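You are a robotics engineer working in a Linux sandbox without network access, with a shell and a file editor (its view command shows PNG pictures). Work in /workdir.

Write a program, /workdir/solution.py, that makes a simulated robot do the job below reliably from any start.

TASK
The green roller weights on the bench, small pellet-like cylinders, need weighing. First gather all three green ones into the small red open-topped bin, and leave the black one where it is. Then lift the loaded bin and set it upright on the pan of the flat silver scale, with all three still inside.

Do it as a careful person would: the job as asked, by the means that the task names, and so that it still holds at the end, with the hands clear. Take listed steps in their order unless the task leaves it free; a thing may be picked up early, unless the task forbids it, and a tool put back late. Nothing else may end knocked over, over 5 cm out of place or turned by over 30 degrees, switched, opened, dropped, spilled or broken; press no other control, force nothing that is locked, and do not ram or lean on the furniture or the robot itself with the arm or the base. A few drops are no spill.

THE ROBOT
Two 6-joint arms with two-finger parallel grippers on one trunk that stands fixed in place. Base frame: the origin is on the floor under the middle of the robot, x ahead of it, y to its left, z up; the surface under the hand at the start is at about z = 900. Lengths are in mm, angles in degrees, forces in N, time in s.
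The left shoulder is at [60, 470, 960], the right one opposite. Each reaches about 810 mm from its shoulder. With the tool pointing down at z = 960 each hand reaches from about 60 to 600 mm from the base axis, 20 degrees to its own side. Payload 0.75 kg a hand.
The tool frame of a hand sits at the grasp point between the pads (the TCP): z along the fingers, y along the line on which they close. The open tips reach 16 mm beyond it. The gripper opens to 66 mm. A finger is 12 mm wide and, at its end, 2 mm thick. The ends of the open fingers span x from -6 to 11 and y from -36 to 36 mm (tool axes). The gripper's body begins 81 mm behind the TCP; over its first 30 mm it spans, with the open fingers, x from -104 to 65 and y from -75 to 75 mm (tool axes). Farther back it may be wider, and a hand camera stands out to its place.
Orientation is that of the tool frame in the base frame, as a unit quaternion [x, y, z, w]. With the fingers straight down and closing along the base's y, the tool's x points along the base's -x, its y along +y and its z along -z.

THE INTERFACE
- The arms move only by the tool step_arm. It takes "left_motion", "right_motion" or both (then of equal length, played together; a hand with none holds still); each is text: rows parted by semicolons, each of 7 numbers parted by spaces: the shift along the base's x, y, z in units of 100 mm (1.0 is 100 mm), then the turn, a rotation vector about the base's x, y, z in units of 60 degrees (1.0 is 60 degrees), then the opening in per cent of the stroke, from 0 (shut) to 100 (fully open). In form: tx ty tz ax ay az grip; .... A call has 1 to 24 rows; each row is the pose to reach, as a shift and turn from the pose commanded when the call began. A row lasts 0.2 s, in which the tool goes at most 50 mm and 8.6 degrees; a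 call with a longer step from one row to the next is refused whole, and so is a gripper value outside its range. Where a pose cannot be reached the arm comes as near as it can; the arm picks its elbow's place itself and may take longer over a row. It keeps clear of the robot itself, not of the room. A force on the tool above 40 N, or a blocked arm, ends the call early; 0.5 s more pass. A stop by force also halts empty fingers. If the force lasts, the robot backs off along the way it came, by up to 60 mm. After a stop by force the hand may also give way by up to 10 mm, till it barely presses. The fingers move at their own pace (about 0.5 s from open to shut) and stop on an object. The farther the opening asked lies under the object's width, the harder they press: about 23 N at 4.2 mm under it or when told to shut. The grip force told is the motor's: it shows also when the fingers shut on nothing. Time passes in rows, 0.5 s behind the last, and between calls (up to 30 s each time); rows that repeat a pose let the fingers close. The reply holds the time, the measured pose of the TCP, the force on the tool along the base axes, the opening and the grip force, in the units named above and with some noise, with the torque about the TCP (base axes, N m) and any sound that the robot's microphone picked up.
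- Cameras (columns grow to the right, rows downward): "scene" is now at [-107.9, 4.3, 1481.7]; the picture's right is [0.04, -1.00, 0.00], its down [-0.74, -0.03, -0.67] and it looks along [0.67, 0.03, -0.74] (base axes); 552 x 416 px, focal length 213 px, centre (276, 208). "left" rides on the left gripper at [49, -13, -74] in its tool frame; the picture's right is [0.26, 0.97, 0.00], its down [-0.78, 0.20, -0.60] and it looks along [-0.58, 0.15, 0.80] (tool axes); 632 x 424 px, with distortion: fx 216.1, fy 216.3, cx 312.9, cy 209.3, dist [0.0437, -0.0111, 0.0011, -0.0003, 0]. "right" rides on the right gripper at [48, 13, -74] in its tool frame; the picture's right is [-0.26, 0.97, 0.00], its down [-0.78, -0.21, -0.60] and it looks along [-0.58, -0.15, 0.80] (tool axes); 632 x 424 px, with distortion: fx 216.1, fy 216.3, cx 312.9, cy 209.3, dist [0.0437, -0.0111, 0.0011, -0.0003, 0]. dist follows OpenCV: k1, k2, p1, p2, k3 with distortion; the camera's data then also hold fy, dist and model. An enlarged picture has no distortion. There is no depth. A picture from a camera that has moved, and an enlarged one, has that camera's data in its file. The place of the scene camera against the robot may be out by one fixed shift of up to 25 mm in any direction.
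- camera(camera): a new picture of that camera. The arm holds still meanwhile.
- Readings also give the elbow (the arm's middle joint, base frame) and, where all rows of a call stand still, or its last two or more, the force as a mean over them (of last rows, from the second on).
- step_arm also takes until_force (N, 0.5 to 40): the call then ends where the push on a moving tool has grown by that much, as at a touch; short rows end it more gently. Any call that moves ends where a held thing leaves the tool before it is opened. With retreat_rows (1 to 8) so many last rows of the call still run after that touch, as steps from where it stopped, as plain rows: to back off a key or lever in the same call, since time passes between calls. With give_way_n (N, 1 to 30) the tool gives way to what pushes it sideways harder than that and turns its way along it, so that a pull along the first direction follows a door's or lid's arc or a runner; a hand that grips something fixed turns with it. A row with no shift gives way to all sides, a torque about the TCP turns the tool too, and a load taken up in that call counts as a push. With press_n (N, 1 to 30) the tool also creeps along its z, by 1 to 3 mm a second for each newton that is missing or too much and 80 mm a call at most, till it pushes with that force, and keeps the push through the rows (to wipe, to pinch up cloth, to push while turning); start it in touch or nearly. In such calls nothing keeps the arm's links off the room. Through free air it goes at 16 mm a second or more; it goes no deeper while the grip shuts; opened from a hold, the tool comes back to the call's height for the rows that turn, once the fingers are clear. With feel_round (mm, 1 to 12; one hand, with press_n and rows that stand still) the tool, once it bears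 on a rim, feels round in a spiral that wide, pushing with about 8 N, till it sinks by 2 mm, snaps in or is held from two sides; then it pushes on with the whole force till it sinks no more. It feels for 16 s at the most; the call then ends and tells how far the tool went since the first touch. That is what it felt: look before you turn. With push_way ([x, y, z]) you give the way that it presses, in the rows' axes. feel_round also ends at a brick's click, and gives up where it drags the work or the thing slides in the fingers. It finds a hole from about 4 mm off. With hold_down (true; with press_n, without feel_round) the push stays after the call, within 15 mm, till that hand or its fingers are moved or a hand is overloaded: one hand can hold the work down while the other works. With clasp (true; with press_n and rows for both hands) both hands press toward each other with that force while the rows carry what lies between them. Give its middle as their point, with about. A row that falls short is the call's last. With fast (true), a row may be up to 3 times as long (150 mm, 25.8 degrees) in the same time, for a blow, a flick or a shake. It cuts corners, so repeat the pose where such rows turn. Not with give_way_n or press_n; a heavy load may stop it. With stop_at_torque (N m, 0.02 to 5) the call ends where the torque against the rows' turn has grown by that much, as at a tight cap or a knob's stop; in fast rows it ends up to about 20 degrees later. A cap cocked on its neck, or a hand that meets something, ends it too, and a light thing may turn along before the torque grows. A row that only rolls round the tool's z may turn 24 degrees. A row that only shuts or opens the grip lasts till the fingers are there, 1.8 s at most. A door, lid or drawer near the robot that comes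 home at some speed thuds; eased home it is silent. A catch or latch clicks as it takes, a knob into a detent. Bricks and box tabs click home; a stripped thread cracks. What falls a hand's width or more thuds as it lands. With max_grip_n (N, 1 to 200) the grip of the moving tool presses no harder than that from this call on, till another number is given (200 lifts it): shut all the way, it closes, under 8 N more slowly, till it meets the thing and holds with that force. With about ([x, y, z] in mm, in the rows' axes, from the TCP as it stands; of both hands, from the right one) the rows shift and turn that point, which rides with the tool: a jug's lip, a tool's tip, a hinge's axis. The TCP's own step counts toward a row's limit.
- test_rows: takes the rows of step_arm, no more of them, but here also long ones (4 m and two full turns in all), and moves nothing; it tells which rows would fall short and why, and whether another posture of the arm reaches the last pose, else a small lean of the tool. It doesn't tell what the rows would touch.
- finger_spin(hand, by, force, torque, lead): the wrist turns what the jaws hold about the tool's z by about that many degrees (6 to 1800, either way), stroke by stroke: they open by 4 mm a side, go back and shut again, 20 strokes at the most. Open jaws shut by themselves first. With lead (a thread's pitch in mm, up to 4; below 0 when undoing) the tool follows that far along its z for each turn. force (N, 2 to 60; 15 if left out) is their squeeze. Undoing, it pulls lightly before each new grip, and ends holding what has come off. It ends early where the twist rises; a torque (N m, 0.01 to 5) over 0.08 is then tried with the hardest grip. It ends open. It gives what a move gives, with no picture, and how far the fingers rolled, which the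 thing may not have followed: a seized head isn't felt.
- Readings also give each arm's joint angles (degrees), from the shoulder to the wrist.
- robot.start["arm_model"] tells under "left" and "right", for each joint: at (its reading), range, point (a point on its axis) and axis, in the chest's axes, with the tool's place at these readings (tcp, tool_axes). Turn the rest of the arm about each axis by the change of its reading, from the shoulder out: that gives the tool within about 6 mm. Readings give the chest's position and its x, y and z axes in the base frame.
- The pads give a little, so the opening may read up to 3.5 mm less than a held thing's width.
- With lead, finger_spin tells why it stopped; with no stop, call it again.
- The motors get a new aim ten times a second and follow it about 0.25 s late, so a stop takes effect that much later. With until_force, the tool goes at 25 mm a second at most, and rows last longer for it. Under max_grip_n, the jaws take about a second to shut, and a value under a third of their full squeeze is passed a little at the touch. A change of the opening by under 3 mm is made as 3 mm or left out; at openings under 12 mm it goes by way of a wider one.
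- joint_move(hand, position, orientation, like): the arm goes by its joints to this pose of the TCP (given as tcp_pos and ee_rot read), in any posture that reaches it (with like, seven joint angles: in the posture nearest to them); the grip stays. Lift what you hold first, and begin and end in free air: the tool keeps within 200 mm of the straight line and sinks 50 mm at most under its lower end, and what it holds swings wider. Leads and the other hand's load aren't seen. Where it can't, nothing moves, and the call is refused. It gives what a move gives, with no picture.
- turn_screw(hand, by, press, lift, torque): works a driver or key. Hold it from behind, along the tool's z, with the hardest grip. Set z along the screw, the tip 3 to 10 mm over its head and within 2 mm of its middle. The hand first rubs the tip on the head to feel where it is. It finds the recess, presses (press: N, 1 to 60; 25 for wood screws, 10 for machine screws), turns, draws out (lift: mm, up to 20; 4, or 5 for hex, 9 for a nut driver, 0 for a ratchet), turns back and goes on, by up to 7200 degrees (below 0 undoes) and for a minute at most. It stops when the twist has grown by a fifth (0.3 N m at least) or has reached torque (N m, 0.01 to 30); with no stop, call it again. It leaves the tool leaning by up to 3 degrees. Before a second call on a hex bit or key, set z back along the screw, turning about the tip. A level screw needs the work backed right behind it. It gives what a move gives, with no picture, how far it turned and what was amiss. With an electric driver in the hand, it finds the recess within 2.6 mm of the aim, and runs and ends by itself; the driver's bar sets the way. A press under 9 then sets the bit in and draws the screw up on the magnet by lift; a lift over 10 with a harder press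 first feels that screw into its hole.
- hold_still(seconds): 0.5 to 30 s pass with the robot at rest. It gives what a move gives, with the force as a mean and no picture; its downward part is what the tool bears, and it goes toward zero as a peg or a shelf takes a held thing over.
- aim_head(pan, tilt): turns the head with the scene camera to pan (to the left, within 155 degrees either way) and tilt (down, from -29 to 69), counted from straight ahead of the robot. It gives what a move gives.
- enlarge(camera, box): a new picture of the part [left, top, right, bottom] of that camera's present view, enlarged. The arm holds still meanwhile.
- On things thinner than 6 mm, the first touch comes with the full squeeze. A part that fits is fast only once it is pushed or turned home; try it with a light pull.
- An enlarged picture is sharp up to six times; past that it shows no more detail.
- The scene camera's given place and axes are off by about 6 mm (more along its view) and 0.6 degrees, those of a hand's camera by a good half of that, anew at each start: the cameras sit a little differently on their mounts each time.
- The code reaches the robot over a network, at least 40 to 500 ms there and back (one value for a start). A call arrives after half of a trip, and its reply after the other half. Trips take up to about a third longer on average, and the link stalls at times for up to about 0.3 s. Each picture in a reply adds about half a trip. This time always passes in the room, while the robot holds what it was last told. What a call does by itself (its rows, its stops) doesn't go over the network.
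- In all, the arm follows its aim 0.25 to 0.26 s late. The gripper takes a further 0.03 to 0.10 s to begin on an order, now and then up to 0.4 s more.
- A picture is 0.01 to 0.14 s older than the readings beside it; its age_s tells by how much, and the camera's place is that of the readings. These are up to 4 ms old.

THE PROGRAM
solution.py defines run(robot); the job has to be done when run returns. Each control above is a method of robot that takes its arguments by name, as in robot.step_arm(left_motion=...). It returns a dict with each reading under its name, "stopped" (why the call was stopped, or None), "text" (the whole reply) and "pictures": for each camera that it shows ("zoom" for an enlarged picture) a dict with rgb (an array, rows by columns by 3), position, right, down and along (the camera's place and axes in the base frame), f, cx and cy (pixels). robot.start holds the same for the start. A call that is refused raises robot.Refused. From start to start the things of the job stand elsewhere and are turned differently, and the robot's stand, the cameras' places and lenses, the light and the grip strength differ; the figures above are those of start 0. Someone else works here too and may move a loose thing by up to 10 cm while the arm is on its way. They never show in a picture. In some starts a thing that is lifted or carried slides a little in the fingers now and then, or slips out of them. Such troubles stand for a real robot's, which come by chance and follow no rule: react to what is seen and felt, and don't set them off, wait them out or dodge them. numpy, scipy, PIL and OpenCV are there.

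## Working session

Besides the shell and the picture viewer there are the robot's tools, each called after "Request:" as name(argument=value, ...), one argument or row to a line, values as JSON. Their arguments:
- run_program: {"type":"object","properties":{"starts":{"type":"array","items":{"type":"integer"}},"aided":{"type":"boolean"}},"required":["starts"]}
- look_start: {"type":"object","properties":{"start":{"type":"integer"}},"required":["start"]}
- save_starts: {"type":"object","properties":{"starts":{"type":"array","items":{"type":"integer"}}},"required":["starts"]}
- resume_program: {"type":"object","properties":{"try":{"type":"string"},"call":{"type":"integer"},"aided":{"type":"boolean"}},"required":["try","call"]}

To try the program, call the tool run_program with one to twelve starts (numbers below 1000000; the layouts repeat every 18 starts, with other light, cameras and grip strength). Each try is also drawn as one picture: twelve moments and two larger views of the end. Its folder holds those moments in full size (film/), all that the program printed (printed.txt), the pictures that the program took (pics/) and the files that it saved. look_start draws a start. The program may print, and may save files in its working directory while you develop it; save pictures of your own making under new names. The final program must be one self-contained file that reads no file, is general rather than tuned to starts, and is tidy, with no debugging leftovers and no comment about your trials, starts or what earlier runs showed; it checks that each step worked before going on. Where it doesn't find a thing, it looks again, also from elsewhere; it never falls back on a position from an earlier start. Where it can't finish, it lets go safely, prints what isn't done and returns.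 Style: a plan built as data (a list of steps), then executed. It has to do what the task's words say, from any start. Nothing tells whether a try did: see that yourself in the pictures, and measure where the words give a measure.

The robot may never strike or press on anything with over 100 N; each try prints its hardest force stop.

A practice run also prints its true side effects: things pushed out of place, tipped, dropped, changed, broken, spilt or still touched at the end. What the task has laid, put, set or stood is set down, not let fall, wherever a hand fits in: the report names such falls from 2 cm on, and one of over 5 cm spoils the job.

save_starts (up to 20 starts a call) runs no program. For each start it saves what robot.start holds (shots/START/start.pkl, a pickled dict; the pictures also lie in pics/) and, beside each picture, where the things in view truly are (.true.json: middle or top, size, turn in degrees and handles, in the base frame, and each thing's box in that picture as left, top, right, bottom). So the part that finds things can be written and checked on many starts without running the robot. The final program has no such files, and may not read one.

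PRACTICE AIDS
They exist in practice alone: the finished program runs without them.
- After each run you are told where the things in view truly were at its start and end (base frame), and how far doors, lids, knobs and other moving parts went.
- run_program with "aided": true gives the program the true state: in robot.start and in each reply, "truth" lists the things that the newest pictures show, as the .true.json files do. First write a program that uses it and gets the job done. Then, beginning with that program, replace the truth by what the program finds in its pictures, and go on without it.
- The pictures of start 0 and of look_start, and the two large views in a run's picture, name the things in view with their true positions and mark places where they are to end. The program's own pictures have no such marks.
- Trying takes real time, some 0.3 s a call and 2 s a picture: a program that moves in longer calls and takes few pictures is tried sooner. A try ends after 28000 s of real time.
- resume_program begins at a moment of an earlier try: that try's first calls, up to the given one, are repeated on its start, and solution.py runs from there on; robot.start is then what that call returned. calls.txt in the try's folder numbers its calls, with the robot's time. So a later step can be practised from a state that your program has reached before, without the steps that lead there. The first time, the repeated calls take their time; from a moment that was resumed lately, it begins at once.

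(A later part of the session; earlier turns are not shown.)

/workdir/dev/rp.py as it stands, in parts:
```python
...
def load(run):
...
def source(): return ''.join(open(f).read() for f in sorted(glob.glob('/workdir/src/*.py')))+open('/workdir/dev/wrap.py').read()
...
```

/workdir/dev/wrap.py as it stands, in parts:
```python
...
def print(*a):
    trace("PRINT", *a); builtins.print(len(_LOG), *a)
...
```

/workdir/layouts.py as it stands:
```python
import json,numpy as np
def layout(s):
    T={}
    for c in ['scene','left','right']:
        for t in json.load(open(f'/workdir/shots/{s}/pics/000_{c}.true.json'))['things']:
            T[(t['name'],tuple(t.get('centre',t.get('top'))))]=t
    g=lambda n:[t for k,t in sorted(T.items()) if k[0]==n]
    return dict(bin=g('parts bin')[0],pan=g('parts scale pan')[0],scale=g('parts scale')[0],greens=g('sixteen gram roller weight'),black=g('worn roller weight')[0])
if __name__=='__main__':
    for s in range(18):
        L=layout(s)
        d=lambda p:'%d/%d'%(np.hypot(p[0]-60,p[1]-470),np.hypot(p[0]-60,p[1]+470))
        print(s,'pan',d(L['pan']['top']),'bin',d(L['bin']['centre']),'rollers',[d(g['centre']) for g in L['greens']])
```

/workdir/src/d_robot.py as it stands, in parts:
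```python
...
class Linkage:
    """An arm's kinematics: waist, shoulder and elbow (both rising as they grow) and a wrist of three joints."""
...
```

View /workdir/m1.png

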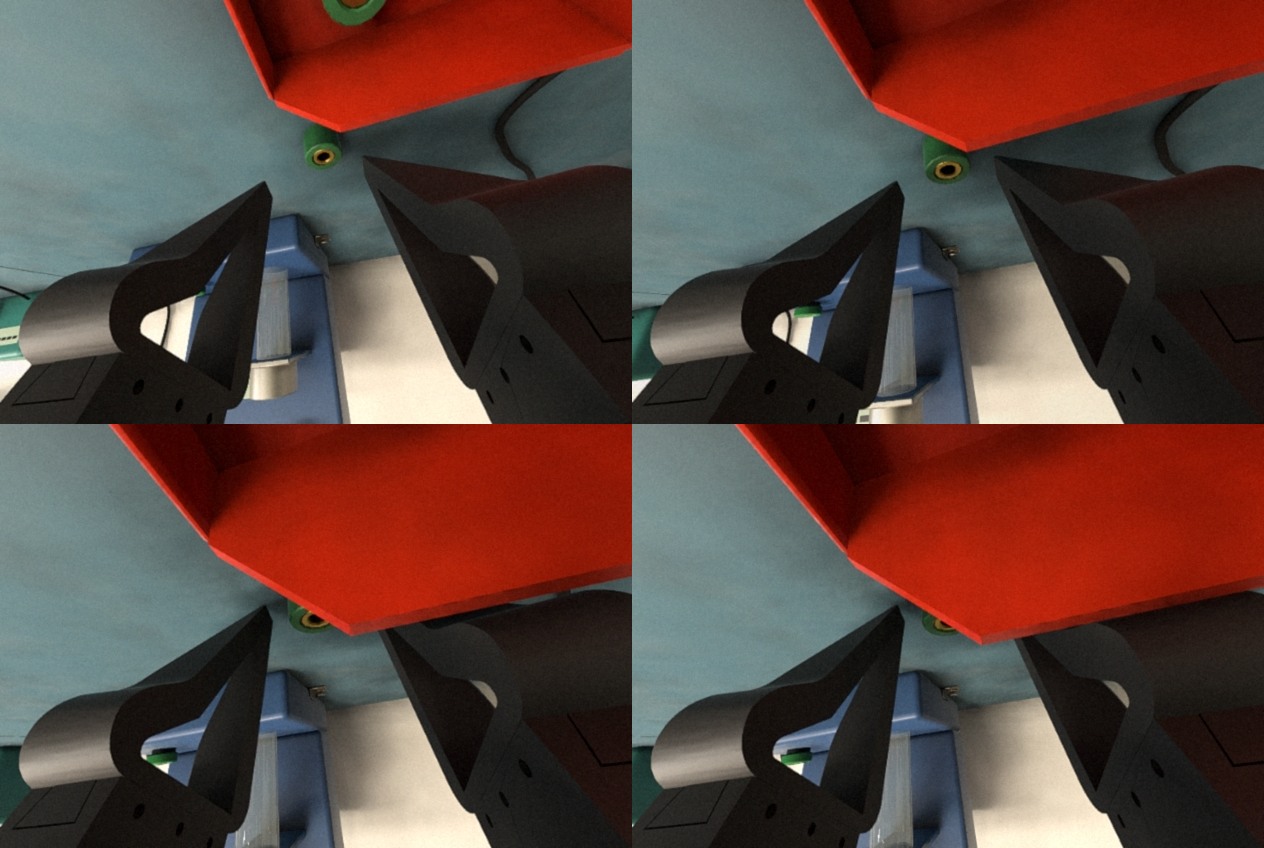

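```bash
cd /workdir && cat runs/007_start25/printed.txt | cut -c1-400; cat runs/007_start25/trace.txt | cut -c1-230 | awk '$1>=40 && $1<=95'
```

```text
54 set it into the bin: the right arm was stopped: stopped in row 3 (right hand): the force on the tool passed its limit at 40 N (the readings are from after the stop); the commanded pose is now the measured one
57 set down what is held: the right arm was stopped: stopped in row 4 (right hand): the force on the tool passed its limit at 40 N (the readings are from after the stop); the commanded pose is now the measured one
84 set it into the bin: the right arm was stopped: stopped in row 3 (right hand): the force on the tool passed its limit at 40 N (the readings are from after the stop); the commanded pose is now the measured one
167 take stock: the bin was moved
173 take stock: the bin was moved
179 take stock: the bin was moved
180 Not done: only 0 of 3 green rollers are seen in the bin
40     move r [430.8 -162.7 968.1] [-0.78 0.23 -7.3] [-0.25 0.35 0.01] [2.2 0.60] 2.24
41     move r [430.8 -162.7 968.1] [0.09 1.3 -0.66] [-0.21 0.37 -0.06] [2.2 0.60] 2.24
42     move r [418.3 -171.6 1003.6] [-1.2 -1.2 1.2] [0.27 -0.27 0.20] [1.9 0.60] 2.08
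42 set it into the bin
42   slot -1.00 [-12.0 -14.0 13.9] 35.00 10.33
43     move r [612.5 -189.1 1003.6] [1.6 1.4 -4.0] [-0.50 0.45 0.16] [0.00 0.60] 2.08
44   hand bin right [614.6 -187.9 999.6] [652.3 -176.1 898.7] [-0.98 0.07 0.10] [-0.53 -0.14 0.16] 0.97
45     move r [629.0 -187.0 978.5] [-2.2 -0.17 1.2] [-0.25 0.08 0.01] [0.00 0.60] 2.08
46     move r [629.0 -187.0 978.5] [1.1 0.68 -0.10] [0.39 -0.24 -0.04] [0.00 0.60] 2.08
47   hand bin right [630.8 -186.1 978.3] [652.3 -175.7 899.0] [-0.01 0.31 0.28] [-0.35 -0.10 -0.05] 0.97
48     move r [649.5 -184.1 949.3] [-1.5 -1.9 -1.4] [0.04 0.33 -0.13] [0.00 0.60] 2.08
49     move r [649.5 -184.1 947.9] [0.77 -1.0 -0.23] [-0.02 0.07 -0.26] [0.00 0.60] 2.08
50     move r [666.6 -182.0 923.7] [-2.0 1.9 0.09] [-0.36 0.05 0.11] [0.00 0.60] 2.08
51     move r [666.6 -182.0 923.7] [0.65 0.93 1.0] [0.15 -0.40 0.13] [0.00 0.60] 2.08
53     move r [667.3 -181.1 974.6] [1.2 0.37 -1.2] [0.08 0.23 0.11] [0.00 0.60] 2.08
54 PRINT set it into the bin: the right arm was stopped: stopped in row 3 (right hand): the force on the tool passed its limit at 40 N (the readings are from after the stop); the commanded pose is now the measured one
54 set down what is held
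55     move r [658.2 -183.6 1029.7] [3.4 0.09 -30.8] [-1.0 1.7 -0.02] [0.00 0.60] 2.08
56     move r [658.2 -183.6 1029.7] [-1.1 -1.5 7.9] [0.51 -0.83 0.01] [2.1 0.60] 1.57
57 PRINT set down what is held: the right arm was stopped: stopped in row 4 (right hand): the force on the tool passed its limit at 40 N (the readings are from after the stop); the commanded pose is now the measured one
57 set down what is held
57 take stock
58     move r [279.9 -375.9 1138.6] [4.3 1.5 -6.6] [-0.21 0.18 0.08] [1.8 0.00] 3.78
60   scale [502.9 108.3 916.6] [0.50 0.95]
61   scene bin [653.8 -175.9 898.5] [112.5 0.68 0.97]
61   greens ([675.0 -181.4 910.6] 0.39 False) ([543.7 -54.1 907.6] 0.71 False) ([542.4 -53.7 907.6] 0.76 False) ([477.0 -80.5 907.6] 0.78 False) ([477.8 -81.3 907.6] 0.80 False)
62     move r [612.4 -196.4 1026.0] [0.53 -0.84 -9.1] [-0.88 1.7 0.01] [0.00 0.60] 3.78
63   hand bin right [613.3 -196.7 1017.0] [653.5 -176.2 898.5] [-0.32 -0.24 -0.03] [-1.3 0.25 -0.68] 0.96
63   hand greens ([670.0 -182.1 910.5] 0.67 False True)
63 pick up a roller
63   pick merit 10.00
64     move r [448.5 -108.6 1003.6] [-0.26 -1.4 21.4] [1.5 -1.7 0.15] [1.7 0.00] 1.60
65   hand roller right [484.0 -77.9 902.6] [6.2 3.4 -4.9] [13.9 -1.2 130.4] False
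66     move r [466.2 -94.5 965.0] [-2.9 -0.82 2.3] [0.02 -0.39 0.22] [0.00 0.60] 1.60
67   hand roller right [482.1 -78.4 904.5] [-1.9 -0.43 1.9] [4.6 -0.29 67.1] False
68     move r [473.9 -86.0 938.8] [-0.15 -0.98 -0.93] [-0.35 0.14 -0.40] [0.00 0.60] 1.60
69   hand roller right [481.2 -78.4 905.4] [-0.89 -0.04 0.93] [3.7 1.1 34.4] False
70     move r [480.4 -79.1 918.0] [-0.59 -0.01 0.06] [-0.30 0.37 -0.03] [0.00 0.60] 1.60
71   hand roller right [481.1 -78.3 905.6] [-0.15 0.09 0.12] [4.2 -0.41 11.6] False
72   gripped 21.40 [4.2 -0.41 11.6]
73     move r [481.3 -78.0 968.2] [-1.4 -0.16 -5.3] [-0.34 0.39 0.18] [2.4 0.60] 2.06
74     move r [466.4 -90.8 1003.6] [1.3 1.7 1.5] [0.31 -0.35 0.03] [2.1 0.00] 1.92
74 set it into the bin
74   slot -0.49 [4.0 10.0 12.1] 25.00 0.49
75     move r [606.8 -190.6 1003.6] [-2.4 0.44 -1.8] [-0.30 0.30 0.33] [0.00 0.60] 1.92
76   hand bin right [605.0 -190.1 1001.6] [653.3 -176.6 898.3] [-0.16 -0.44 -0.22] [-1.4 -0.11 -0.13] 0.96
77     move r [615.6 -187.3 982.5] [0.19 -1.5 -0.82] [-0.24 0.55 -0.03] [0.00 0.60] 1.92
78   hand bin right [616.1 -188.5 981.6] [652.6 -175.8 898.5] [-0.76 0.86 0.14] [-0.89 0.21 0.35] 0.97
79     move r [629.0 -181.0 950.1] [0.28 -0.68 -0.11] [0.18 -0.10 -0.17] [0.00 0.60] 1.92
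80     move r [640.8 -176.2 921.9] [0.77 0.13 2.3] [0.10 -0.34 -0.13] [0.00 0.60] 1.92
81     move r [640.8 -176.2 921.9] [1.3 0.52 2.1] [0.12 -0.48 -0.11] [0.00 0.60] 1.92
83     move r [641.6 -175.6 973.7] [-0.76 0.31 -4.5] [-0.22 0.57 0.19] [0.00 0.60] 1.92
84 PRINT set it into the bin: the right arm was stopped: stopped in row 3 (right hand): the force on the tool passed its limit at 40 N (the readings are from after the stop); the commanded pose is now the measured one
84 set down what is held
85     move r [635.7 -178.2 1023.5] [-5.3 -2.9 -22.7] [-0.52 0.84 -0.06] [4.5 0.60] 3.49
86     move r [635.7 -178.2 1023.5] [-9.7 -5.1 2.4] [0.03 -0.25 0.10] [4.5 0.60] 3.49
87     move r [626.0 -183.2 1025.9] [-0.10 0.48 -10.1] [-0.47 1.2 0.02] [4.8 0.00] 3.78
87 take stock
88     move r [279.9 -375.9 1138.6] [3.1 1.5 -18.1] [-0.28 0.52 0.02] [1.8 0.00] 3.78
90   scale [503.1 108.2 916.6] [0.49 0.95]
91   scene bin [653.6 -177.3 898.3] [113.1 0.65 0.97]
91   greens ([675.0 -180.0 910.6] 0.41 False) ([543.8 -54.1 907.6] 0.72 False) ([542.4 -54.9 907.6] 0.74 False)
92     move r [612.2 -197.7 1026.0] [0.27 -1.3 -9.3] [-0.75 1.5 -0.26] [0.00 0.60] 3.78
93   hand bin right [612.7 -198.7 1016.6] [652.7 -177.9 898.4] [-0.88 -0.60 -0.18] [-1.4 0.11 -0.79] 0.95
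93   hand greens ([668.1 -181.8 910.4] 0.65 False True) ([641.8 -179.5 910.4] 0.38 False True)
93 pick up a roller
93   pick merit 9.29
94     move r [512.1 -81.0 1003.6] [-0.86 -1.5 25.5] [1.4 -1.9 0.08] [2.1 0.00] 1.73
95   hand roller right [549.3 -52.3 902.8] [6.8 2.7 -4.8] [15.2 -1.9 134.5] False
```

```bash
cd /workdir && python3 - <<'E'
import sys; sys.path.insert(0,'dev')
from rp import *
s,log,n=load('007_start25')
for i in list(range(44,60))+list(range(76,88)):
    name,k,r=log[i]
    if name=='step_arm':
        side='left' if 'left_motion' in k else 'right'
        print(i,side,r['stopped'],r[side+'_tcp_pos'],r[side+'_contact_force'],r[side+'_ft_torque'],r[side+'_grip_width'],r[side+'_joint angles'])
print(log[54][2]['text']); print(log[54][1])
E
```

```text
45 right None [627.1, -181.1, 982.5] [-17.6, -11.0, -1.6] [-0.29, 0.23, -0.13] 21.9 [31.6, 37.2, 0.0, 56.5, -18.3, 54.3, 26.9]
46 right None [630.3, -180.2, 981.2] [-6.0, -2.4, 2.7] [-0.24, 0.25, -0.09] 21.9 [31.3, 37.6, 0.0, 56.3, -17.8, 53.5, 26.9]
48 right None [648.2, -179.7, 950.6] [-20.7, -12.8, -2.3] [0.02, 0.2, -0.04] 21.9 [30.5, 43.1, 0.0, 51.9, -17.6, 52.9, 26.3]
49 right None [650.4, -178.8, 950.4] [-26.3, -16.0, -3.6] [0.23, -0.2, 0.14] 21.9 [30.5, 43.6, 0.0, 51.0, -17.8, 53.1, 26.3]
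50 right None [664.6, -173.6, 926.5] [-26.7, -15.3, -0.5] [-0.18, 0.27, -0.11] 21.9 [30.2, 48.8, 0.0, 45.9, -17.7, 52.8, 25.5]
51 right None [667.2, -174.5, 927.4] [-14.4, -7.8, 0.0] [-0.18, 0.09, -0.06] 21.9 [30.0, 48.9, 0.0, 45.9, -17.5, 52.2, 25.5]
52 right None [667.3, -174.5, 927.3] [-17.3, -9.2, 0.1] [-0.07, -0.04, -0.04] 30.8 [30.0, 48.9, 0.0, 45.9, -17.5, 52.2, 25.5]
53 right None [668.5, -174.9, 976.1] [-31.3, -17.7, -7.4] [0.06, -0.32, 0.02] 30.8 [29.9, 49.6, 0.0, 35.2, -15.5, 62.0, 22.2]
54 right stopped in row 3 (right hand): the force on the tool passed its limit at 40 N (the readings are from after the stop); the commanded pose is now the measured one [658.3, -177.9, 982.4] [-28.1, -15.7, -7.8] [-0.02, 0.33, -0.05] 30.8 [30.1, 46.7, 0.0, 39.0, -15.6, 62.1, 22.4]
55 right None [662.9, -177.8, 1002.0] [-12.7, -7.5, -2.5] [0.04, -0.31, 0.03] 30.8 [30.0, 56.4, 0.0, 15.8, -14.4, 77.3, 18.5]
56 right None [658.2, -179.6, 1040.8] [19.0, 10.2, 2.6] [-0.05, 0.33, -0.01] 30.8 [30.0, 52.4, 0.0, 17.0, -14.3, 77.1, 18.6]
57 right stopped in row 4 (right hand): the force on the tool passed its limit at 40 N (the readings are from after the stop); the commanded pose is now the measured one [657.6, -178.5, 1037.9] [-5.3, -2.9, -3.9] [0.05, -0.31, 0.05] 30.8 [30.0, 43.9, 0.0, 35.0, -15.1, 64.5, 21.6]
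58 right None [287.9, -375.4, 1132.7] [10.8, 4.5, 6.7] [0.22, -0.28, -0.01] 66.0 [24.1, -19.9, 0.0, 96.5, -1.9, 103.1, -2.4]
77 right None [616.5, -184.3, 983.2] [-25.7, -14.2, -6.4] [-0.24, 0.25, -0.01] 21.4 [28.5, 41.0, 0.0, 46.0, -4.4, 68.1, 3.9]
79 right None [629.8, -176.8, 951.4] [-21.9, -11.7, -2.5] [-0.25, 0.26, 0.01] 21.4 [28.4, 44.8, 0.0, 45.1, -4.4, 64.4, 3.9]
80 right None [641.9, -171.0, 925.6] [-29.6, -17.0, -2.9] [0.17, -0.05, -0.01] 21.4 [28.4, 49.4, 0.0, 41.6, -4.5, 63.1, 3.9]
81 right None [642.4, -170.6, 925.4] [-14.5, -7.2, 0.6] [-0.05, -0.22, 0.02] 21.4 [28.4, 49.5, 0.0, 41.5, -4.5, 62.9, 3.9]
82 right None [642.0, -170.5, 925.2] [-19.9, -10.6, -1.9] [0.0, -0.3, 0.01] 31.3 [28.4, 49.5, 0.0, 41.5, -4.4, 63.1, 3.8]
83 right None [641.3, -170.7, 970.6] [-31.2, -17.2, -8.2] [0.07, -0.33, -0.03] 31.3 [28.4, 51.6, 0.0, 28.6, -4.1, 74.3, 3.1]
84 right stopped in row 3 (right hand): the force on the tool passed its limit at 40 N (the readings are from after the stop); the commanded pose is now the measured one [636.2, -173.6, 974.9] [-31.3, -16.9, -9.3] [0.05, -0.33, 0.0] 31.3 [28.4, 49.3, 0.0, 32.2, -4.1, 73.4, 3.2]
85 right None [630.9, -176.8, 1002.1] [28.8, 15.2, 5.9] [-0.13, 0.09, -0.01] 31.3 [28.5, 51.1, 0.0, 23.0, -4.1, 81.5, 2.9]
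86 right None [626.5, -179.1, 1027.3] [-9.7, -4.9, -6.0] [0.04, -0.2, 0.03] 31.3 [28.5, 49.8, 0.0, 20.9, -4.1, 83.8, 2.7]
87 right None [626.4, -178.3, 1017.4] [33.3, 18.7, 9.0] [-0.25, 0.26, -0.07] 31.3 [28.5, 42.6, 0.0, 37.3, -4.1, 71.8, 3.0]
time_s: 97.6
left_tcp_pos: [285.3, 370.7, 1145.7]
left_ee_rot: [0.169, 0.985, -0.005, 0.019]
left_contact_force: [3.0, -1.0, 4.7]
left_ft_torque: [0.19, 0.39, -0.01]
left_grip_width: 66.0
left_grasp_force: 0.0
left_joint angles: [23.8, -20.5, 0.0, 94.3, 0.0, 104.0, 4.2]
left_elbow: [15.0, 489.8, 1262.1]
right_tcp_pos: [658.3, -177.9, 982.4]
right_ee_rot: [-0.091, 0.948, 0.002, 0.305]
right_contact_force: [-28.1, -15.7, -7.8]
right_ft_torque: [-0.02, 0.33, -0.05]
right_grip_width: 30.8
right_grasp_force: 0.1
right_joint angles: [30.1, 46.7, 0.0, 39.0, -15.6, 62.1, 22.4]
right_elbow: [283.9, -340.2, 1122.0]
right joints allow a turn about the tool's z of: [150.0, -190.0]
chest position: [-0.1, 0.1, 959.9]
chest axes: [[1.0, 0.0, -0.0001], [0.0, 1.0, 0.0], [0.0001, 0.0, 1.0]]
head pan, tilt: [-0.1, 45.0]
stops so far: 1, the hardest at 40 N
stopped in row 3 (right hand): the force on the tool passed its limit at 40 N (the readings are from after the stop); the commanded pose is now the measured one
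{'right_motion': '-0.0719 -0.0178 0.1758 0.0051 -0.0087 0.0001 46.9697;-0.1861 -0.0402 0.4573 0.0155 -0.0260 0.0002 46.9697;-0.2468 -0.0520 0.5697 0.0185 -0.0306 0.0001 46.9697;-0.2468 -0.0520 0.5697 0.0185 -0.0306 0.0001 46.9697'}
```

```bash
cd /workdir && cat > dev/t_force.py <<'E'
import sys,glob,os,pickle,numpy as np
rows=[]
for d in sorted(glob.glob('/workdir/runs/'+(sys.argv[1] if len(sys.argv)>1 else '00[67]')+'_*')):
    s,log=pickle.load(open(d+'/log.pkl','rb'))
    for n,k,r in log:
        if n=='step_arm' and isinstance(r,dict):
            side='left' if 'left_motion' in k else 'right'
            rows.append((r[side+'_joint angles'][3],np.linalg.norm(r[side+'_contact_force']),bool(r['stopped']),int(d.split('start')[1])))
rows=np.array(rows)
for lo in range(10,110,5):
    m=(rows[:,0]>=lo)&(rows[:,0]<lo+5)
    if m.any(): print(lo,m.sum(),'mean %.0f max %.0f'%(rows[m,1].mean(),rows[m,1].max()),'stops',int(rows[m,2].sum()))
for s in np.unique(rows[:,3]):
    m=rows[:,3]==s; print(int(s),'min elbow %.0f'%rows[m,0].min(),'max F %.0f'%rows[m,1].max())
E
python3 dev/t_force.py; python3 - <<'E'
import sys; sys.path.insert(0,'/workdir/dev'); sys.path.insert(0,'/workdir')
from rp import *
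import builtins
exec(source())
s,log,n=load('007_start25')
L=Linkage(s['arm_model']['right'],s['chest position']); builtins.print(L.upper,L.fore,L.hand,L.shoulder)
from layouts import layout
for i in range(18): builtins.print(i,layout(i))
E
```

```text
10 1 mean 11 max 11 stops 0
15 2 mean 18 max 22 stops 0
20 3 mean 25 max 33 stops 0
25 14 mean 28 max 37 stops 0
30 37 mean 27 max 38 stops 1
35 63 mean 27 max 39 stops 2
40 115 mean 23 max 36 stops 0
45 155 mean 20 max 33 stops 0
50 114 mean 20 max 34 stops 0
55 108 mean 16 max 30 stops 0
60 80 mean 17 max 29 stops 0
65 52 mean 14 max 26 stops 0
70 46 mean 14 max 24 stops 0
75 83 mean 14 max 24 stops 0
80 21 mean 15 max 23 stops 0
85 42 mean 12 max 21 stops 0
90 141 mean 12 max 19 stops 0
95 83 mean 11 max 19 stops 0
100 26 mean 11 max 18 stops 0
105 8 mean 12 max 19 stops 0
3 min elbow 35 max F 34
7 min elbow 34 max F 37
9 min elbow 26 max F 37
13 min elbow 40 max F 30
19 min elbow 14 max F 38
21 min elbow 28 max F 36
24 min elbow 26 max F 36
25 min elbow 16 max F 39
27 min elbow 24 max F 38
31 min elbow 32 max F 32
305.81553263364503 300.03809758095724 199.814664126535 [  59.9 -469.9  959.9]
0 {'bin': {'name': 'parts bin', 'centre': [468.0, 72.0, 926.0], 'size': [100.0, 105.0, 52.0], 'yaw': -91.0, 'tilt': 0, 'foot_top_z': [900.0, 952.0], 'box': [416, 209, 500, 248]}, 'pan': {'name': 'parts scale pan', 'top': [428.0, 260.0, 918.0], 'size': [146.0, 140.0], 'yaw': -90.0}, 'scale': {'name': 'parts scale', 'centre': [410.0, 260.0, 909.0], 'size': [170.0, 220.0, 18.0], 'yaw': -90.0, 'tilt': 0, 'foot_top_z': [900.0, 918.0], 'box': [539, 45, 639, 142]}, 'greens': [{'name': 'sixteen gram roller weight', 'centre': [365.0, -4.0, 909.0], 'size': [23.0, 23.0, 18.0], 'yaw': -86.0, 'tilt': 0, 'foot_top_z': [900.0, 918.0]}, {'name': 'sixteen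 gram roller weight', 'centre': [452.0, -115.0, 909.0], 'size': [23.0, 23.0, 18.0], 'yaw': 143.0, 'tilt': 0, 'foot_top_z': [900.0, 918.0], 'box': [330, 209, 345, 224]}, {'name': 'sixteen gram roller weight', 'centre': [501.0, -87.0, 909.0], 'size': [23.0, 23.0, 18.0], 'yaw': 48.0, 'tilt': 0, 'foot_top_z': [900.0, 918.0], 'box': [350, 227, 364, 242]}], 'black': {'name': 'worn roller weight', 'centre': [340.0, 110.0, 909.0], 'size': [23.0, 23.0, 18.0], 'yaw': 90.0, 'tilt': 0, 'foot_top_z': [900.0, 918.0], 'box': [477, 104, 506, 126]}}
1 {'bin': {'name': 'parts bin', 'centre': [466.0, 38.0, 926.0], 'size': [100.0, 105.0, 52.0], 'yaw': 166.0, 'tilt': 0, 'foot_top_z': [900.0, 952.0], 'box': [397, 209, 415, 238]}, 'pan': {'name': 'parts scale pan', 'top': [428.0, 210.0, 918.0], 'size': [146.0, 140.0], 'yaw': -90.0}, 'scale': {'name': 'parts scale', 'centre': [410.0, 210.0, 909.0], 'size': [170.0, 220.0, 18.0], 'yaw': -90.0, 'tilt': 0, 'foot_top_z': [900.0, 918.0], 'box': [509, 43, 639, 175]}, 'greens': [{'name': 'sixteen gram roller weight', 'centre': [373.0, -151.0, 909.0], 'size': [23.0, 23.0, 18.0], 'yaw': 179.0, 'tilt': 0, 'foot_top_z': [900.0, 918.0], 'box': [307, 165, 322, 183]}, {'name': 'sixteen gram roller weight', 'centre': [505.0, -153.0, 909.0], 'size': [23.0, 23.0, 18.0], 'yaw': 81.0, 'tilt': 0, 'foot_top_z': [900.0, 918.0], 'box': [323, 225, 336, 240]}, {'name': 'sixteen gram roller weight', 'centre': [575.0, -68.0, 909.0], 'size': [23.0, 23.0, 18.0], 'yaw': 59.0, 'tilt': 0, 'foot_top_z': [900.0, 918.0], 'box': [370, 243, 384, 257]}], 'black': {'name': 'worn roller weight', 'centre': [340.0, 60.0, 909.0], 'size': [23.0, 23.0, 18.0], 'yaw': 90.0, 'tilt': 0, 'foot_top_z': [900.0, 918.0], 'box': [455, 106, 483, 129]}}
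2 {'bin': {'name': 'parts bin', 'centre': [458.0, 53.0, 926.0], 'size': [100.0, 105.0, 52.0], 'yaw': -23.0, 'tilt': 0, 'foot_top_z': [900.0, 952.0], 'box': [392, 182, 435, 237]}, 'pan': {'name': 'parts scale pan', 'top': [428.0, 310.0, 918.0], 'size': [146.0, 140.0], 'yaw': -90.0}, 'scale': {'name': 'parts scale', 'centre': [410.0, 310.0, 909.0], 'size': [170.0, 220.0, 18.0], 'yaw': -90.0, 'tilt': 0, 'foot_top_z': [900.0, 918.0], 'box': [588, 29, 639, 154]}, 'greens': [{'name': 'sixteen gram roller weight', 'centre': [329.0, 70.0, 909.0], 'size': [23.0, 23.0, 18.0], 'yaw': 4.0, 'tilt': 0, 'foot_top_z': [900.0, 918.0], 'box': [442, 87, 471, 112]}, {'name': 'sixteen gram roller weight', 'centre': [364.0, -64.0, 909.0], 'size': [23.0, 23.0, 18.0], 'yaw': 91.0, 'tilt': 0, 'foot_top_z': [900.0, 918.0], 'box': [340, 147, 357, 167]}, {'name': 'sixteen gram roller weight', 'centre': [453.0, -49.0, 909.0], 'size': [23.0, 23.0, 18.0], 'yaw': 90.0, 'tilt': 0, 'foot_top_z': [900.0, 918.0], 'box': [361, 197, 377, 214]}], 'black': {'name': 'worn roller weight', 'centre': [340.0, 160.0, 909.0], 'size': [23.0, 23.0, 18.0], 'yaw': 90.0, 'tilt': 0, 'foot_top_z': [900.0, 918.0], 'box': [527, 70, 565, 96]}}
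3 {'bin': {'name': 'parts bin', 'centre': [546.0, 45.0, 926.0], 'size': [100.0, 105.0, 52.0], 'yaw': 162.0, 'tilt': 0, 'foot_top_z': [900.0, 952.0]}, 'pan': {'name': 'parts scale pan', 'top': [528.0, 210.0, 918.0], 'size': [146.0, 140.0], 'yaw': -90.0}, 'scale': {'name': 'parts scale', 'centre': [510.0, 210.0, 909.0], 'size': [170.0, 220.0, 18.0], 'yaw': -90.0, 'tilt': 0, 'foot_top_z': [900.0, 918.0]}, 'greens': [{'name': 'sixteen gram roller weight', 'centre': [431.0, -105.0, 909.0], 'size': [23.0, 23.0, 18.0], 'yaw': 120.0, 'tilt': 0, 'foot_top_z': [900.0, 918.0]}, {'name': 'sixteen gram roller weight', 'centre': [442.0, -199.0, 909.0], 'size': [23.0, 23.0, 18.0], 'yaw': -39.0, 'tilt': 0, 'foot_top_z': [900.0, 918.0]}, {'name': 'sixteen gram roller weight', 'centre': [495.0, -129.0, 909.0], 'size': [23.0, 23.0, 18.0], 'yaw': 51.0, 'tilt': 0, 'foot_top_z': [900.0, 918.0]}], 'black': {'name': 'worn roller weight', 'centre': [440.0, 60.0, 909.0], 'size': [23.0, 23.0, 18.0], 'yaw': 90.0, 'tilt': 0, 'foot_top_z': [900.0, 918.0]}}
4 {'bin': {'name': 'parts bin', 'centre': [441.0, 107.0, 926.0], 'size': [100.0, 105.0, 52.0], 'yaw': 100.0, 'tilt': 0, 'foot_top_z': [900.0, 952.0]}, 'pan': {'name': 'parts scale pan', 'top': [428.0, 310.0, 918.0], 'size': [146.0, 140.0], 'yaw': -90.0}, 'scale': {'name': 'parts scale', 'centre': [410.0, 310.0, 909.0], 'size': [170.0, 220.0, 18.0], 'yaw': -90.0, 'tilt': 0, 'foot_top_z': [900.0, 918.0]}, 'greens': [{'name': 'sixteen gram roller weight', 'centre': [325.0, 1.0, 909.0], 'size': [23.0, 23.0, 18.0], 'yaw': 26.0, 'tilt': 0, 'foot_top_z': [900.0, 918.0]}, {'name': 'sixteen gram roller weight', 'centre': [331.0, 62.0, 909.0], 'size': [23.0, 23.0, 18.0], 'yaw': -43.0, 'tilt': 0, 'foot_top_z': [900.0, 918.0]}, {'name': 'sixteen gram roller weight',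 'centre': [413.0, -124.0, 909.0], 'size': [23.0, 23.0, 18.0], 'yaw': 179.0, 'tilt': 0, 'foot_top_z': [900.0, 918.0], 'box': [580, 109, 615, 131]}], 'black': {'name': 'worn roller weight', 'centre': [340.0, 160.0, 909.0], 'size': [23.0, 23.0, 18.0], 'yaw': 90.0, 'tilt': 0, 'foot_top_z': [900.0, 918.0]}}
5 {'bin': {'name': 'parts bin', 'centre': [438.0, 209.0, 926.0], 'size': [100.0, 105.0, 52.0], 'yaw': 0.0, 'tilt': 0, 'foot_top_z': [900.0, 952.0]}, 'pan': {'name': 'parts scale pan', 'top': [428.0, 360.0, 918.0], 'size': [146.0, 140.0], 'yaw': -90.0}, 'scale': {'name': 'parts scale', 'centre': [410.0, 360.0, 909.0], 'size': [170.0, 220.0, 18.0], 'yaw': -90.0, 'tilt': 0, 'foot_top_z': [900.0, 918.0]}, 'greens': [{'name': 'sixteen gram roller weight', 'centre': [420.0, 22.0, 909.0], 'size': [23.0, 23.0, 18.0], 'yaw': 89.0, 'tilt': 0, 'foot_top_z': [900.0, 918.0]}, {'name': 'sixteen gram roller weight', 'centre': [459.0, 2.0, 909.0], 'size': [23.0, 23.0, 18.0], 'yaw': 105.0, 'tilt': 0, 'foot_top_z': [900.0, 918.0], 'box': [618, 116, 639, 135]}, {'name': 'sixteen gram roller weight', 'centre': [501.0, -35.0, 909.0], 'size': [23.0, 23.0, 18.0], 'yaw': -76.0, 'tilt': 0, 'foot_top_z': [900.0, 918.0], 'box': [578, 148, 606, 165]}], 'black': {'name': 'worn roller weight', 'centre': [340.0, 210.0, 909.0], 'size': [23.0, 23.0, 18.0], 'yaw': 90.0, 'tilt': 0, 'foot_top_z': [900.0, 918.0]}}
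6 {'bin': {'name': 'parts bin', 'centre': [481.0, -20.0, 926.0], 'size': [100.0, 105.0, 52.0], 'yaw': -101.0, 'tilt': 0, 'foot_top_z': [900.0, 952.0], 'box': [380, 175, 427, 237]}, 'pan': {'name': 'parts scale pan', 'top': [478.0, 160.0, 918.0], 'size': [146.0, 140.0], 'yaw': -90.0}, 'scale': {'name': 'parts scale', 'centre': [460.0, 160.0, 909.0], 'size': [170.0, 220.0, 18.0], 'yaw': -90.0, 'tilt': 0, 'foot_top_z': [900.0, 918.0], 'box': [501, 82, 639, 156]}, 'greens': [{'name': 'sixteen gram roller weight', 'centre': [380.0, -54.0, 909.0], 'size': [23.0, 23.0, 18.0], 'yaw': 49.0, 'tilt': 0, 'foot_top_z': [900.0, 918.0], 'box': [394, 127, 416, 143]}, {'name': 'sixteen gram roller weight', 'centre': [436.0, -181.0, 909.0], 'size': [23.0, 23.0, 18.0], 'yaw': 39.0, 'tilt': 0, 'foot_top_z': [900.0, 918.0], 'box': [311, 174, 326, 193]}, {'name': 'sixteen gram roller weight', 'centre': [552.0, -152.0, 909.0], 'size': [23.0, 23.0, 18.0], 'yaw': 75.0, 'tilt': 0, 'foot_top_z': [900.0, 918.0], 'box': [334, 227, 347, 242]}], 'black': {'name': 'worn roller weight', 'centre': [390.0, 10.0, 909.0], 'size': [23.0, 23.0, 18.0], 'yaw': 90.0, 'tilt': 0, 'foot_top_z': [900.0, 918.0], 'box': [441, 127, 466, 146]}}
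7 {'bin': {'name': 'parts bin', 'centre': [651.0, -174.0, 926.0], 'size': [100.0, 105.0, 52.0], 'yaw': 112.0, 'tilt': 0, 'foot_top_z': [900.0, 952.0], 'box': [332, 246, 403, 308]}, 'pan': {'name': 'parts scale pan', 'top': [528.0, 110.0, 918.0], 'size': [146.0, 140.0], 'yaw': -90.0}, 'scale': {'name': 'parts scale', 'centre': [510.0, 110.0, 909.0], 'size': [170.0, 220.0, 18.0], 'yaw': -90.0, 'tilt': 0, 'foot_top_z': [900.0, 918.0], 'box': [487, 83, 639, 241]}, 'greens': [{'name': 'sixteen gram roller weight', 'centre': [430.0, -163.0, 909.0], 'size': [23.0, 23.0, 18.0], 'yaw': -109.0, 'tilt': 0, 'foot_top_z': [900.0, 918.0], 'box': [341, 174, 357, 192]}, {'name': 'sixteen gram roller weight', 'centre': [479.0, -79.0, 909.0], 'size': [23.0, 23.0, 18.0], 'yaw': -89.0, 'tilt': 0, 'foot_top_z': [900.0, 918.0], 'box': [398, 188, 410, 204]}, {'name': 'sixteen gram roller weight', 'centre': [544.0, -53.0, 909.0], 'size': [23.0, 23.0, 18.0], 'yaw': -21.0, 'tilt': 0, 'foot_top_z': [900.0, 918.0], 'box': [417, 217, 425, 230]}], 'black': {'name': 'worn roller weight', 'centre': [440.0, -40.0, 909.0], 'size': [23.0, 23.0, 18.0], 'yaw': 90.0, 'tilt': 0, 'foot_top_z': [900.0, 918.0]}}
8 {'bin': {'name': 'parts bin', 'centre': [450.0, 42.0, 926.0], 'size': [100.0, 105.0, 52.0], 'yaw': 118.0, 'tilt': 0, 'foot_top_z': [900.0, 952.0], 'box': [476, 108, 593, 156]}, 'pan': {'name': 'parts scale pan', 'top': [428.0, 210.0, 918.0], 'size': [146.0, 140.0], 'yaw': -90.0}, 'scale': {'name': 'parts scale', 'centre': [410.0, 210.0, 909.0], 'size': [170.0, 220.0, 18.0], 'yaw': -90.0, 'tilt': 0, 'foot_top_z': [900.0, 918.0], 'box': [593, 66, 639, 158]}, 'greens': [{'name': 'sixteen gram roller weight', 'centre': [308.0, -103.0, 909.0], 'size': [23.0, 23.0, 18.0], 'yaw': -33.0, 'tilt': 0, 'foot_top_z':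 [900.0, 918.0], 'box': [400, 66, 424, 90]}, {'name': 'sixteen gram roller weight', 'centre': [349.0, -199.0, 909.0], 'size': [23.0, 23.0, 18.0], 'yaw': 114.0, 'tilt': 0, 'foot_top_z': [900.0, 918.0], 'box': [330, 118, 346, 139]}, {'name': 'sixteen gram roller weight', 'centre': [510.0, -197.0, 909.0], 'size': [23.0, 23.0, 18.0], 'yaw': -114.0, 'tilt': 0, 'foot_top_z': [900.0, 918.0], 'box': [347, 209, 360, 224]}], 'black': {'name': 'worn roller weight', 'centre': [340.0, 60.0, 909.0], 'size': [23.0, 23.0, 18.0], 'yaw': 90.0, 'tilt': 0, 'foot_top_z': [900.0, 918.0], 'box': [547, 59, 585, 85]}}
9 {'bin': {'name': 'parts bin', 'centre': [515.0, -113.0, 926.0], 'size': [100.0, 105.0, 52.0], 'yaw': 0.0, 'tilt': 0, 'foot_top_z': [900.0, 952.0], 'box': [347, 193, 420, 261]}, 'pan': {'name': 'parts scale pan', 'top': [478.0, 160.0, 918.0], 'size': [146.0, 140.0], 'yaw': -90.0}, 'scale': {'name': 'parts scale', 'centre': [460.0, 160.0, 909.0], 'size': [170.0, 220.0, 18.0], 'yaw': -90.0, 'tilt': 0, 'foot_top_z': [900.0, 918.0], 'box': [516, 81, 639, 152]}, 'greens': [{'name': 'sixteen gram roller weight', 'centre': [384.0, -107.0, 909.0], 'size': [23.0, 23.0, 18.0], 'yaw': -6.0, 'tilt': 0, 'foot_top_z': [900.0, 918.0], 'box': [373, 144, 385, 163]}, {'name': 'sixteen gram roller weight', 'centre': [395.0, -51.0, 909.0], 'size': [23.0, 23.0, 18.0], 'yaw': -11.0, 'tilt': 0, 'foot_top_z': [900.0, 918.0]}, {'name': 'sixteen gram roller weight', 'centre': [613.0, -155.0, 909.0], 'size': [23.0, 23.0, 18.0], 'yaw': 27.0, 'tilt': 0, 'foot_top_z': [900.0, 918.0], 'box': [353, 255, 366, 268]}], 'black': {'name': 'worn roller weight', 'centre': [390.0, 10.0, 909.0], 'size': [23.0, 23.0, 18.0], 'yaw': 90.0, 'tilt': 0, 'foot_top_z': [900.0, 918.0], 'box': [455, 132, 481, 145]}}
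10 {'bin': {'name': 'parts bin', 'centre': [438.0, 134.0, 926.0], 'size': [100.0, 105.0, 52.0], 'yaw': 55.0, 'tilt': 0, 'foot_top_z': [900.0, 952.0]}, 'pan': {'name': 'parts scale pan', 'top': [428.0, 310.0, 918.0], 'size': [146.0, 140.0], 'yaw': -90.0}, 'scale': {'name': 'parts scale', 'centre': [410.0, 310.0, 909.0], 'size': [170.0, 220.0, 18.0], 'yaw': -90.0, 'tilt': 0, 'foot_top_z': [900.0, 918.0]}, 'greens': [{'name': 'sixteen gram roller weight', 'centre': [312.0, -109.0, 909.0], 'size': [23.0, 23.0, 18.0], 'yaw': -34.0, 'tilt': 0, 'foot_top_z': [900.0, 918.0], 'box': [614, -6, 636, 16]}, {'name': 'sixteen gram roller weight', 'centre': [350.0, 9.0, 909.0], 'size': [23.0, 23.0, 18.0], 'yaw': 87.0, 'tilt': 0, 'foot_top_z': [900.0, 918.0]}, {'name': 'sixteen gram roller weight', 'centre': [539.0, -57.0, 909.0], 'size': [23.0, 23.0, 18.0], 'yaw': -49.0, 'tilt': 0, 'foot_top_z': [900.0, 918.0]}], 'black': {'name': 'worn roller weight', 'centre': [340.0, 160.0, 909.0], 'size': [23.0, 23.0, 18.0], 'yaw': 90.0, 'tilt': 0, 'foot_top_z': [900.0, 918.0]}}
11 {'bin': {'name': 'parts bin', 'centre': [549.0, 78.0, 926.0], 'size': [100.0, 105.0, 52.0], 'yaw': -43.0, 'tilt': 0, 'foot_top_z': [900.0, 952.0]}, 'pan': {'name': 'parts scale pan', 'top': [478.0, 360.0, 918.0], 'size': [146.0, 140.0], 'yaw': -90.0}, 'scale': {'name': 'parts scale', 'centre': [460.0, 360.0, 909.0], 'size': [170.0, 220.0, 18.0], 'yaw': -90.0, 'tilt': 0, 'foot_top_z': [900.0, 918.0]}, 'greens': [{'name': 'sixteen gram roller weight', 'centre': [352.0, 66.0, 909.0], 'size': [23.0, 23.0, 18.0], 'yaw': -94.0, 'tilt': 0, 'foot_top_z': [900.0, 918.0]}, {'name': 'sixteen gram roller weight', 'centre': [398.0, 114.0, 909.0], 'size': [23.0, 23.0, 18.0], 'yaw': 1.0, 'tilt': 0, 'foot_top_z': [900.0, 918.0]}, {'name':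 'sixteen gram roller weight', 'centre': [407.0, 72.0, 909.0], 'size': [23.0, 23.0, 18.0], 'yaw': -118.0, 'tilt': 0, 'foot_top_z': [900.0, 918.0]}], 'black': {'name': 'worn roller weight', 'centre': [390.0, 210.0, 909.0], 'size': [23.0, 23.0, 18.0], 'yaw': 90.0, 'tilt': 0, 'foot_top_z': [900.0, 918.0]}}
12 {'bin': {'name': 'parts bin', 'centre': [463.0, 88.0, 926.0], 'size': [100.0, 105.0, 52.0], 'yaw': -104.0, 'tilt': 0, 'foot_top_z': [900.0, 952.0], 'box': [384, 203, 404, 234]}, 'pan': {'name': 'parts scale pan', 'top': [428.0, 260.0, 918.0], 'size': [146.0, 140.0], 'yaw': -90.0}, 'scale': {'name': 'parts scale', 'centre': [410.0, 260.0, 909.0], 'size': [170.0, 220.0, 18.0], 'yaw': -90.0, 'tilt': 0, 'foot_top_z': [900.0, 918.0], 'box': [496, 44, 639, 168]}, 'greens': [{'name': 'sixteen gram roller weight', 'centre': [388.0, -73.0, 909.0], 'size': [23.0, 23.0, 18.0], 'yaw': -7.0, 'tilt': 0, 'foot_top_z': [900.0, 918.0], 'box': [312, 159, 327, 178]}, {'name': 'sixteen gram roller weight', 'centre': [388.0, -27.0, 909.0], 'size': [23.0, 23.0, 18.0], 'yaw': -170.0, 'tilt': 0, 'foot_top_z': [900.0, 918.0], 'box': [341, 154, 358, 174]}, {'name': 'sixteen gram roller weight', 'centre': [432.0, -122.0, 909.0], 'size': [23.0, 23.0, 18.0], 'yaw': 65.0, 'tilt': 0, 'foot_top_z': [900.0, 918.0], 'box': [288, 188, 303, 205]}], 'black': {'name': 'worn roller weight', 'centre': [340.0, 110.0, 909.0], 'size': [23.0, 23.0, 18.0], 'yaw': 90.0, 'tilt': 0, 'foot_top_z': [900.0, 918.0], 'box': [443, 102, 470, 125]}}
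13 {'bin': {'name': 'parts bin', 'centre': [476.0, -86.0, 926.0], 'size': [100.0, 105.0, 52.0], 'yaw': -114.0, 'tilt': 0, 'foot_top_z': [900.0, 952.0], 'box': [361, 163, 423, 242]}, 'pan': {'name': 'parts scale pan', 'top': [428.0, 210.0, 918.0], 'size': [146.0, 140.0], 'yaw': -90.0}, 'scale': {'name': 'parts scale', 'centre': [410.0, 210.0, 909.0], 'size': [170.0, 220.0, 18.0], 'yaw': -90.0, 'tilt': 0, 'foot_top_z': [900.0, 918.0], 'box': [577, 24, 639, 150]}, 'greens': [{'name': 'sixteen gram roller weight', 'centre': [309.0, 6.0, 909.0], 'size': [23.0, 23.0, 18.0], 'yaw': -148.0, 'tilt': 0, 'foot_top_z': [900.0, 918.0], 'box': [480, 38, 516, 66]}, {'name': 'sixteen gram roller weight', 'centre': [339.0, -79.0, 909.0], 'size': [23.0, 23.0, 18.0], 'yaw': -155.0, 'tilt': 0, 'foot_top_z': [900.0, 918.0], 'box': [399, 90, 423, 113]}, {'name': 'sixteen gram roller weight', 'centre': [579.0, -103.0, 909.0], 'size': [23.0, 23.0, 18.0], 'yaw': 75.0, 'tilt': 0, 'foot_top_z': [900.0, 918.0], 'box': [384, 236, 399, 249]}], 'black': {'name': 'worn roller weight', 'centre': [340.0, 60.0, 909.0], 'size': [23.0, 23.0, 18.0], 'yaw': 90.0, 'tilt': 0, 'foot_top_z': [900.0, 918.0], 'box': [527, 59, 565, 85]}}
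14 {'bin': {'name': 'parts bin', 'centre': [500.0, 136.0, 926.0], 'size': [100.0, 105.0, 52.0], 'yaw': -142.0, 'tilt': 0, 'foot_top_z': [900.0, 952.0]}, 'pan': {'name': 'parts scale pan', 'top': [478.0, 310.0, 918.0], 'size': [146.0, 140.0], 'yaw': -90.0}, 'scale': {'name': 'parts scale', 'centre': [460.0, 310.0, 909.0], 'size': [170.0, 220.0, 18.0], 'yaw': -90.0, 'tilt': 0, 'foot_top_z': [900.0, 918.0]}, 'greens': [{'name': 'sixteen gram roller weight', 'centre': [388.0, 72.0, 909.0], 'size': [23.0, 23.0, 18.0], 'yaw': 21.0, 'tilt': 0, 'foot_top_z': [900.0, 918.0]}, {'name': 'sixteen gram roller weight', 'centre': [466.0, -104.0, 909.0], 'size': [23.0, 23.0, 18.0], 'yaw': -169.0, 'tilt': 0, 'foot_top_z': [900.0, 918.0], 'box': [604, 140, 639, 161]}, {'name': 'sixteen gram roller weight', 'centre': [513.0, -56.0, 909.0], 'size': [23.0, 23.0, 18.0], 'yaw': -141.0, 'tilt': 0, 'foot_top_z': [900.0, 918.0]}], 'black': {'name': 'worn roller weight', 'centre': [390.0, 160.0, 909.0], 'size': [23.0, 23.0, 18.0], 'yaw': 90.0, 'tilt': 0, 'foot_top_z': [900.0, 918.0]}}
15 {'bin': {'name': 'parts bin', 'centre': [472.0, 93.0, 926.0], 'size': [100.0, 105.0, 52.0], 'yaw': -166.0, 'tilt': 0, 'foot_top_z': [900.0, 952.0], 'box': [462, 157, 477, 162]}, 'pan': {'name': 'parts scale pan', 'top': [428.0, 310.0, 918.0], 'size': [146.0, 140.0], 'yaw': -90.0}, 'scale': {'name': 'parts scale', 'centre': [410.0, 310.0, 909.0], 'size': [170.0, 220.0, 18.0], 'yaw': -90.0, 'tilt': 0, 'foot_top_z': [900.0, 918.0], 'box': [542, 36, 639, 170]}, 'greens': [{'name': 'sixteen gram roller weight', 'centre': [331.0, 81.0, 909.0], 'size': [23.0, 23.0, 18.0], 'yaw': -173.0, 'tilt': 0, 'foot_top_z': [900.0, 918.0], 'box': [430, 99, 456, 123]}, {'name': 'sixteen gram roller weight', 'centre': [426.0, -12.0, 909.0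], 'size': [23.0, 23.0, 18.0], 'yaw': 139.0, 'tilt': 0, 'foot_top_z': [900.0, 918.0], 'box': [366, 178, 382, 195]}, {'name': 'sixteen gram roller weight', 'centre': [510.0, -8.0, 909.0], 'size': [23.0, 23.0, 18.0], 'yaw': -69.0, 'tilt': 0, 'foot_top_z': [900.0, 918.0], 'box': [372, 216, 387, 232]}], 'black': {'name': 'worn roller weight', 'centre': [340.0, 160.0, 909.0], 'size': [23.0, 23.0, 18.0], 'yaw': 90.0, 'tilt': 0, 'foot_top_z': [900.0, 918.0], 'box': [496, 90, 527, 113]}}
16 {'bin': {'name': 'parts bin', 'centre': [511.0, 90.0, 926.0], 'size': [100.0, 105.0, 52.0], 'yaw': -160.0, 'tilt': 0, 'foot_top_z': [900.0, 952.0]}, 'pan': {'name': 'parts scale pan', 'top': [478.0, 260.0, 918.0], 'size': [146.0, 140.0], 'yaw': -90.0}, 'scale': {'name': 'parts scale', 'centre': [460.0, 260.0, 909.0], 'size': [170.0, 220.0, 18.0], 'yaw': -90.0, 'tilt': 0, 'foot_top_z': [900.0, 918.0], 'box': [516, 64, 639, 174]}, 'greens': [{'name': 'sixteen gram roller weight', 'centre': [352.0, 9.0, 909.0], 'size': [23.0, 23.0, 18.0], 'yaw': -5.0, 'tilt': 0, 'foot_top_z': [900.0, 918.0], 'box': [388, 128, 408, 148]}, {'name': 'sixteen gram roller weight', 'centre': [403.0, -66.0, 909.0], 'size': [23.0, 23.0, 18.0], 'yaw': 41.0, 'tilt': 0, 'foot_top_z': [900.0, 918.0], 'box': [345, 174, 361, 191]}, {'name': 'sixteen gram roller weight', 'centre': [467.0, -125.0, 909.0], 'size': [23.0, 23.0, 18.0], 'yaw': 84.0, 'tilt': 0, 'foot_top_z': [900.0, 918.0], 'box': [322, 212, 334, 228]}], 'black': {'name': 'worn roller weight', 'centre': [390.0, 110.0, 909.0], 'size': [23.0, 23.0, 18.0], 'yaw': 90.0, 'tilt': 0, 'foot_top_z': [900.0, 918.0], 'box': [460, 130, 486, 151]}}
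17 {'bin': {'name': 'parts bin', 'centre': [478.0, -13.0, 926.0], 'size': [100.0, 105.0, 52.0], 'yaw': 8.0, 'tilt': 0, 'foot_top_z': [900.0, 952.0], 'box': [455, 121, 562, 155]}, 'pan': {'name': 'parts scale pan', 'top': [478.0, 160.0, 918.0], 'size': [146.0, 140.0], 'yaw': -90.0}, 'scale': {'name': 'parts scale', 'centre': [460.0, 160.0, 909.0], 'size': [170.0, 220.0, 18.0], 'yaw': -90.0, 'tilt': 0, 'foot_top_z': [900.0, 918.0], 'box': [563, 37, 639, 157]}, 'greens': [{'name': 'sixteen gram roller weight', 'centre': [397.0, -191.0, 909.0], 'size': [23.0, 23.0, 18.0], 'yaw': 49.0, 'tilt': 0, 'foot_top_z': [900.0, 918.0], 'box': [347, 142, 364, 162]}, {'name': 'sixteen gram roller weight', 'centre': [451.0, -178.0, 909.0], 'size': [23.0, 23.0, 18.0], 'yaw': 46.0, 'tilt': 0, 'foot_top_z': [900.0, 918.0], 'box': [361, 170, 377, 188]}, {'name': 'sixteen gram roller weight', 'centre': [559.0, -152.0, 909.0], 'size': [23.0, 23.0, 18.0], 'yaw': 142.0, 'tilt': 0, 'foot_top_z': [900.0, 918.0], 'box': [384, 215, 398, 230]}], 'black': {'name': 'worn roller weight', 'centre': [390.0, 10.0, 909.0], 'size': [23.0, 23.0, 18.0], 'yaw': 90.0, 'tilt': 0, 'foot_top_z': [900.0, 918.0], 'box': [506, 91, 539, 116]}}
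```

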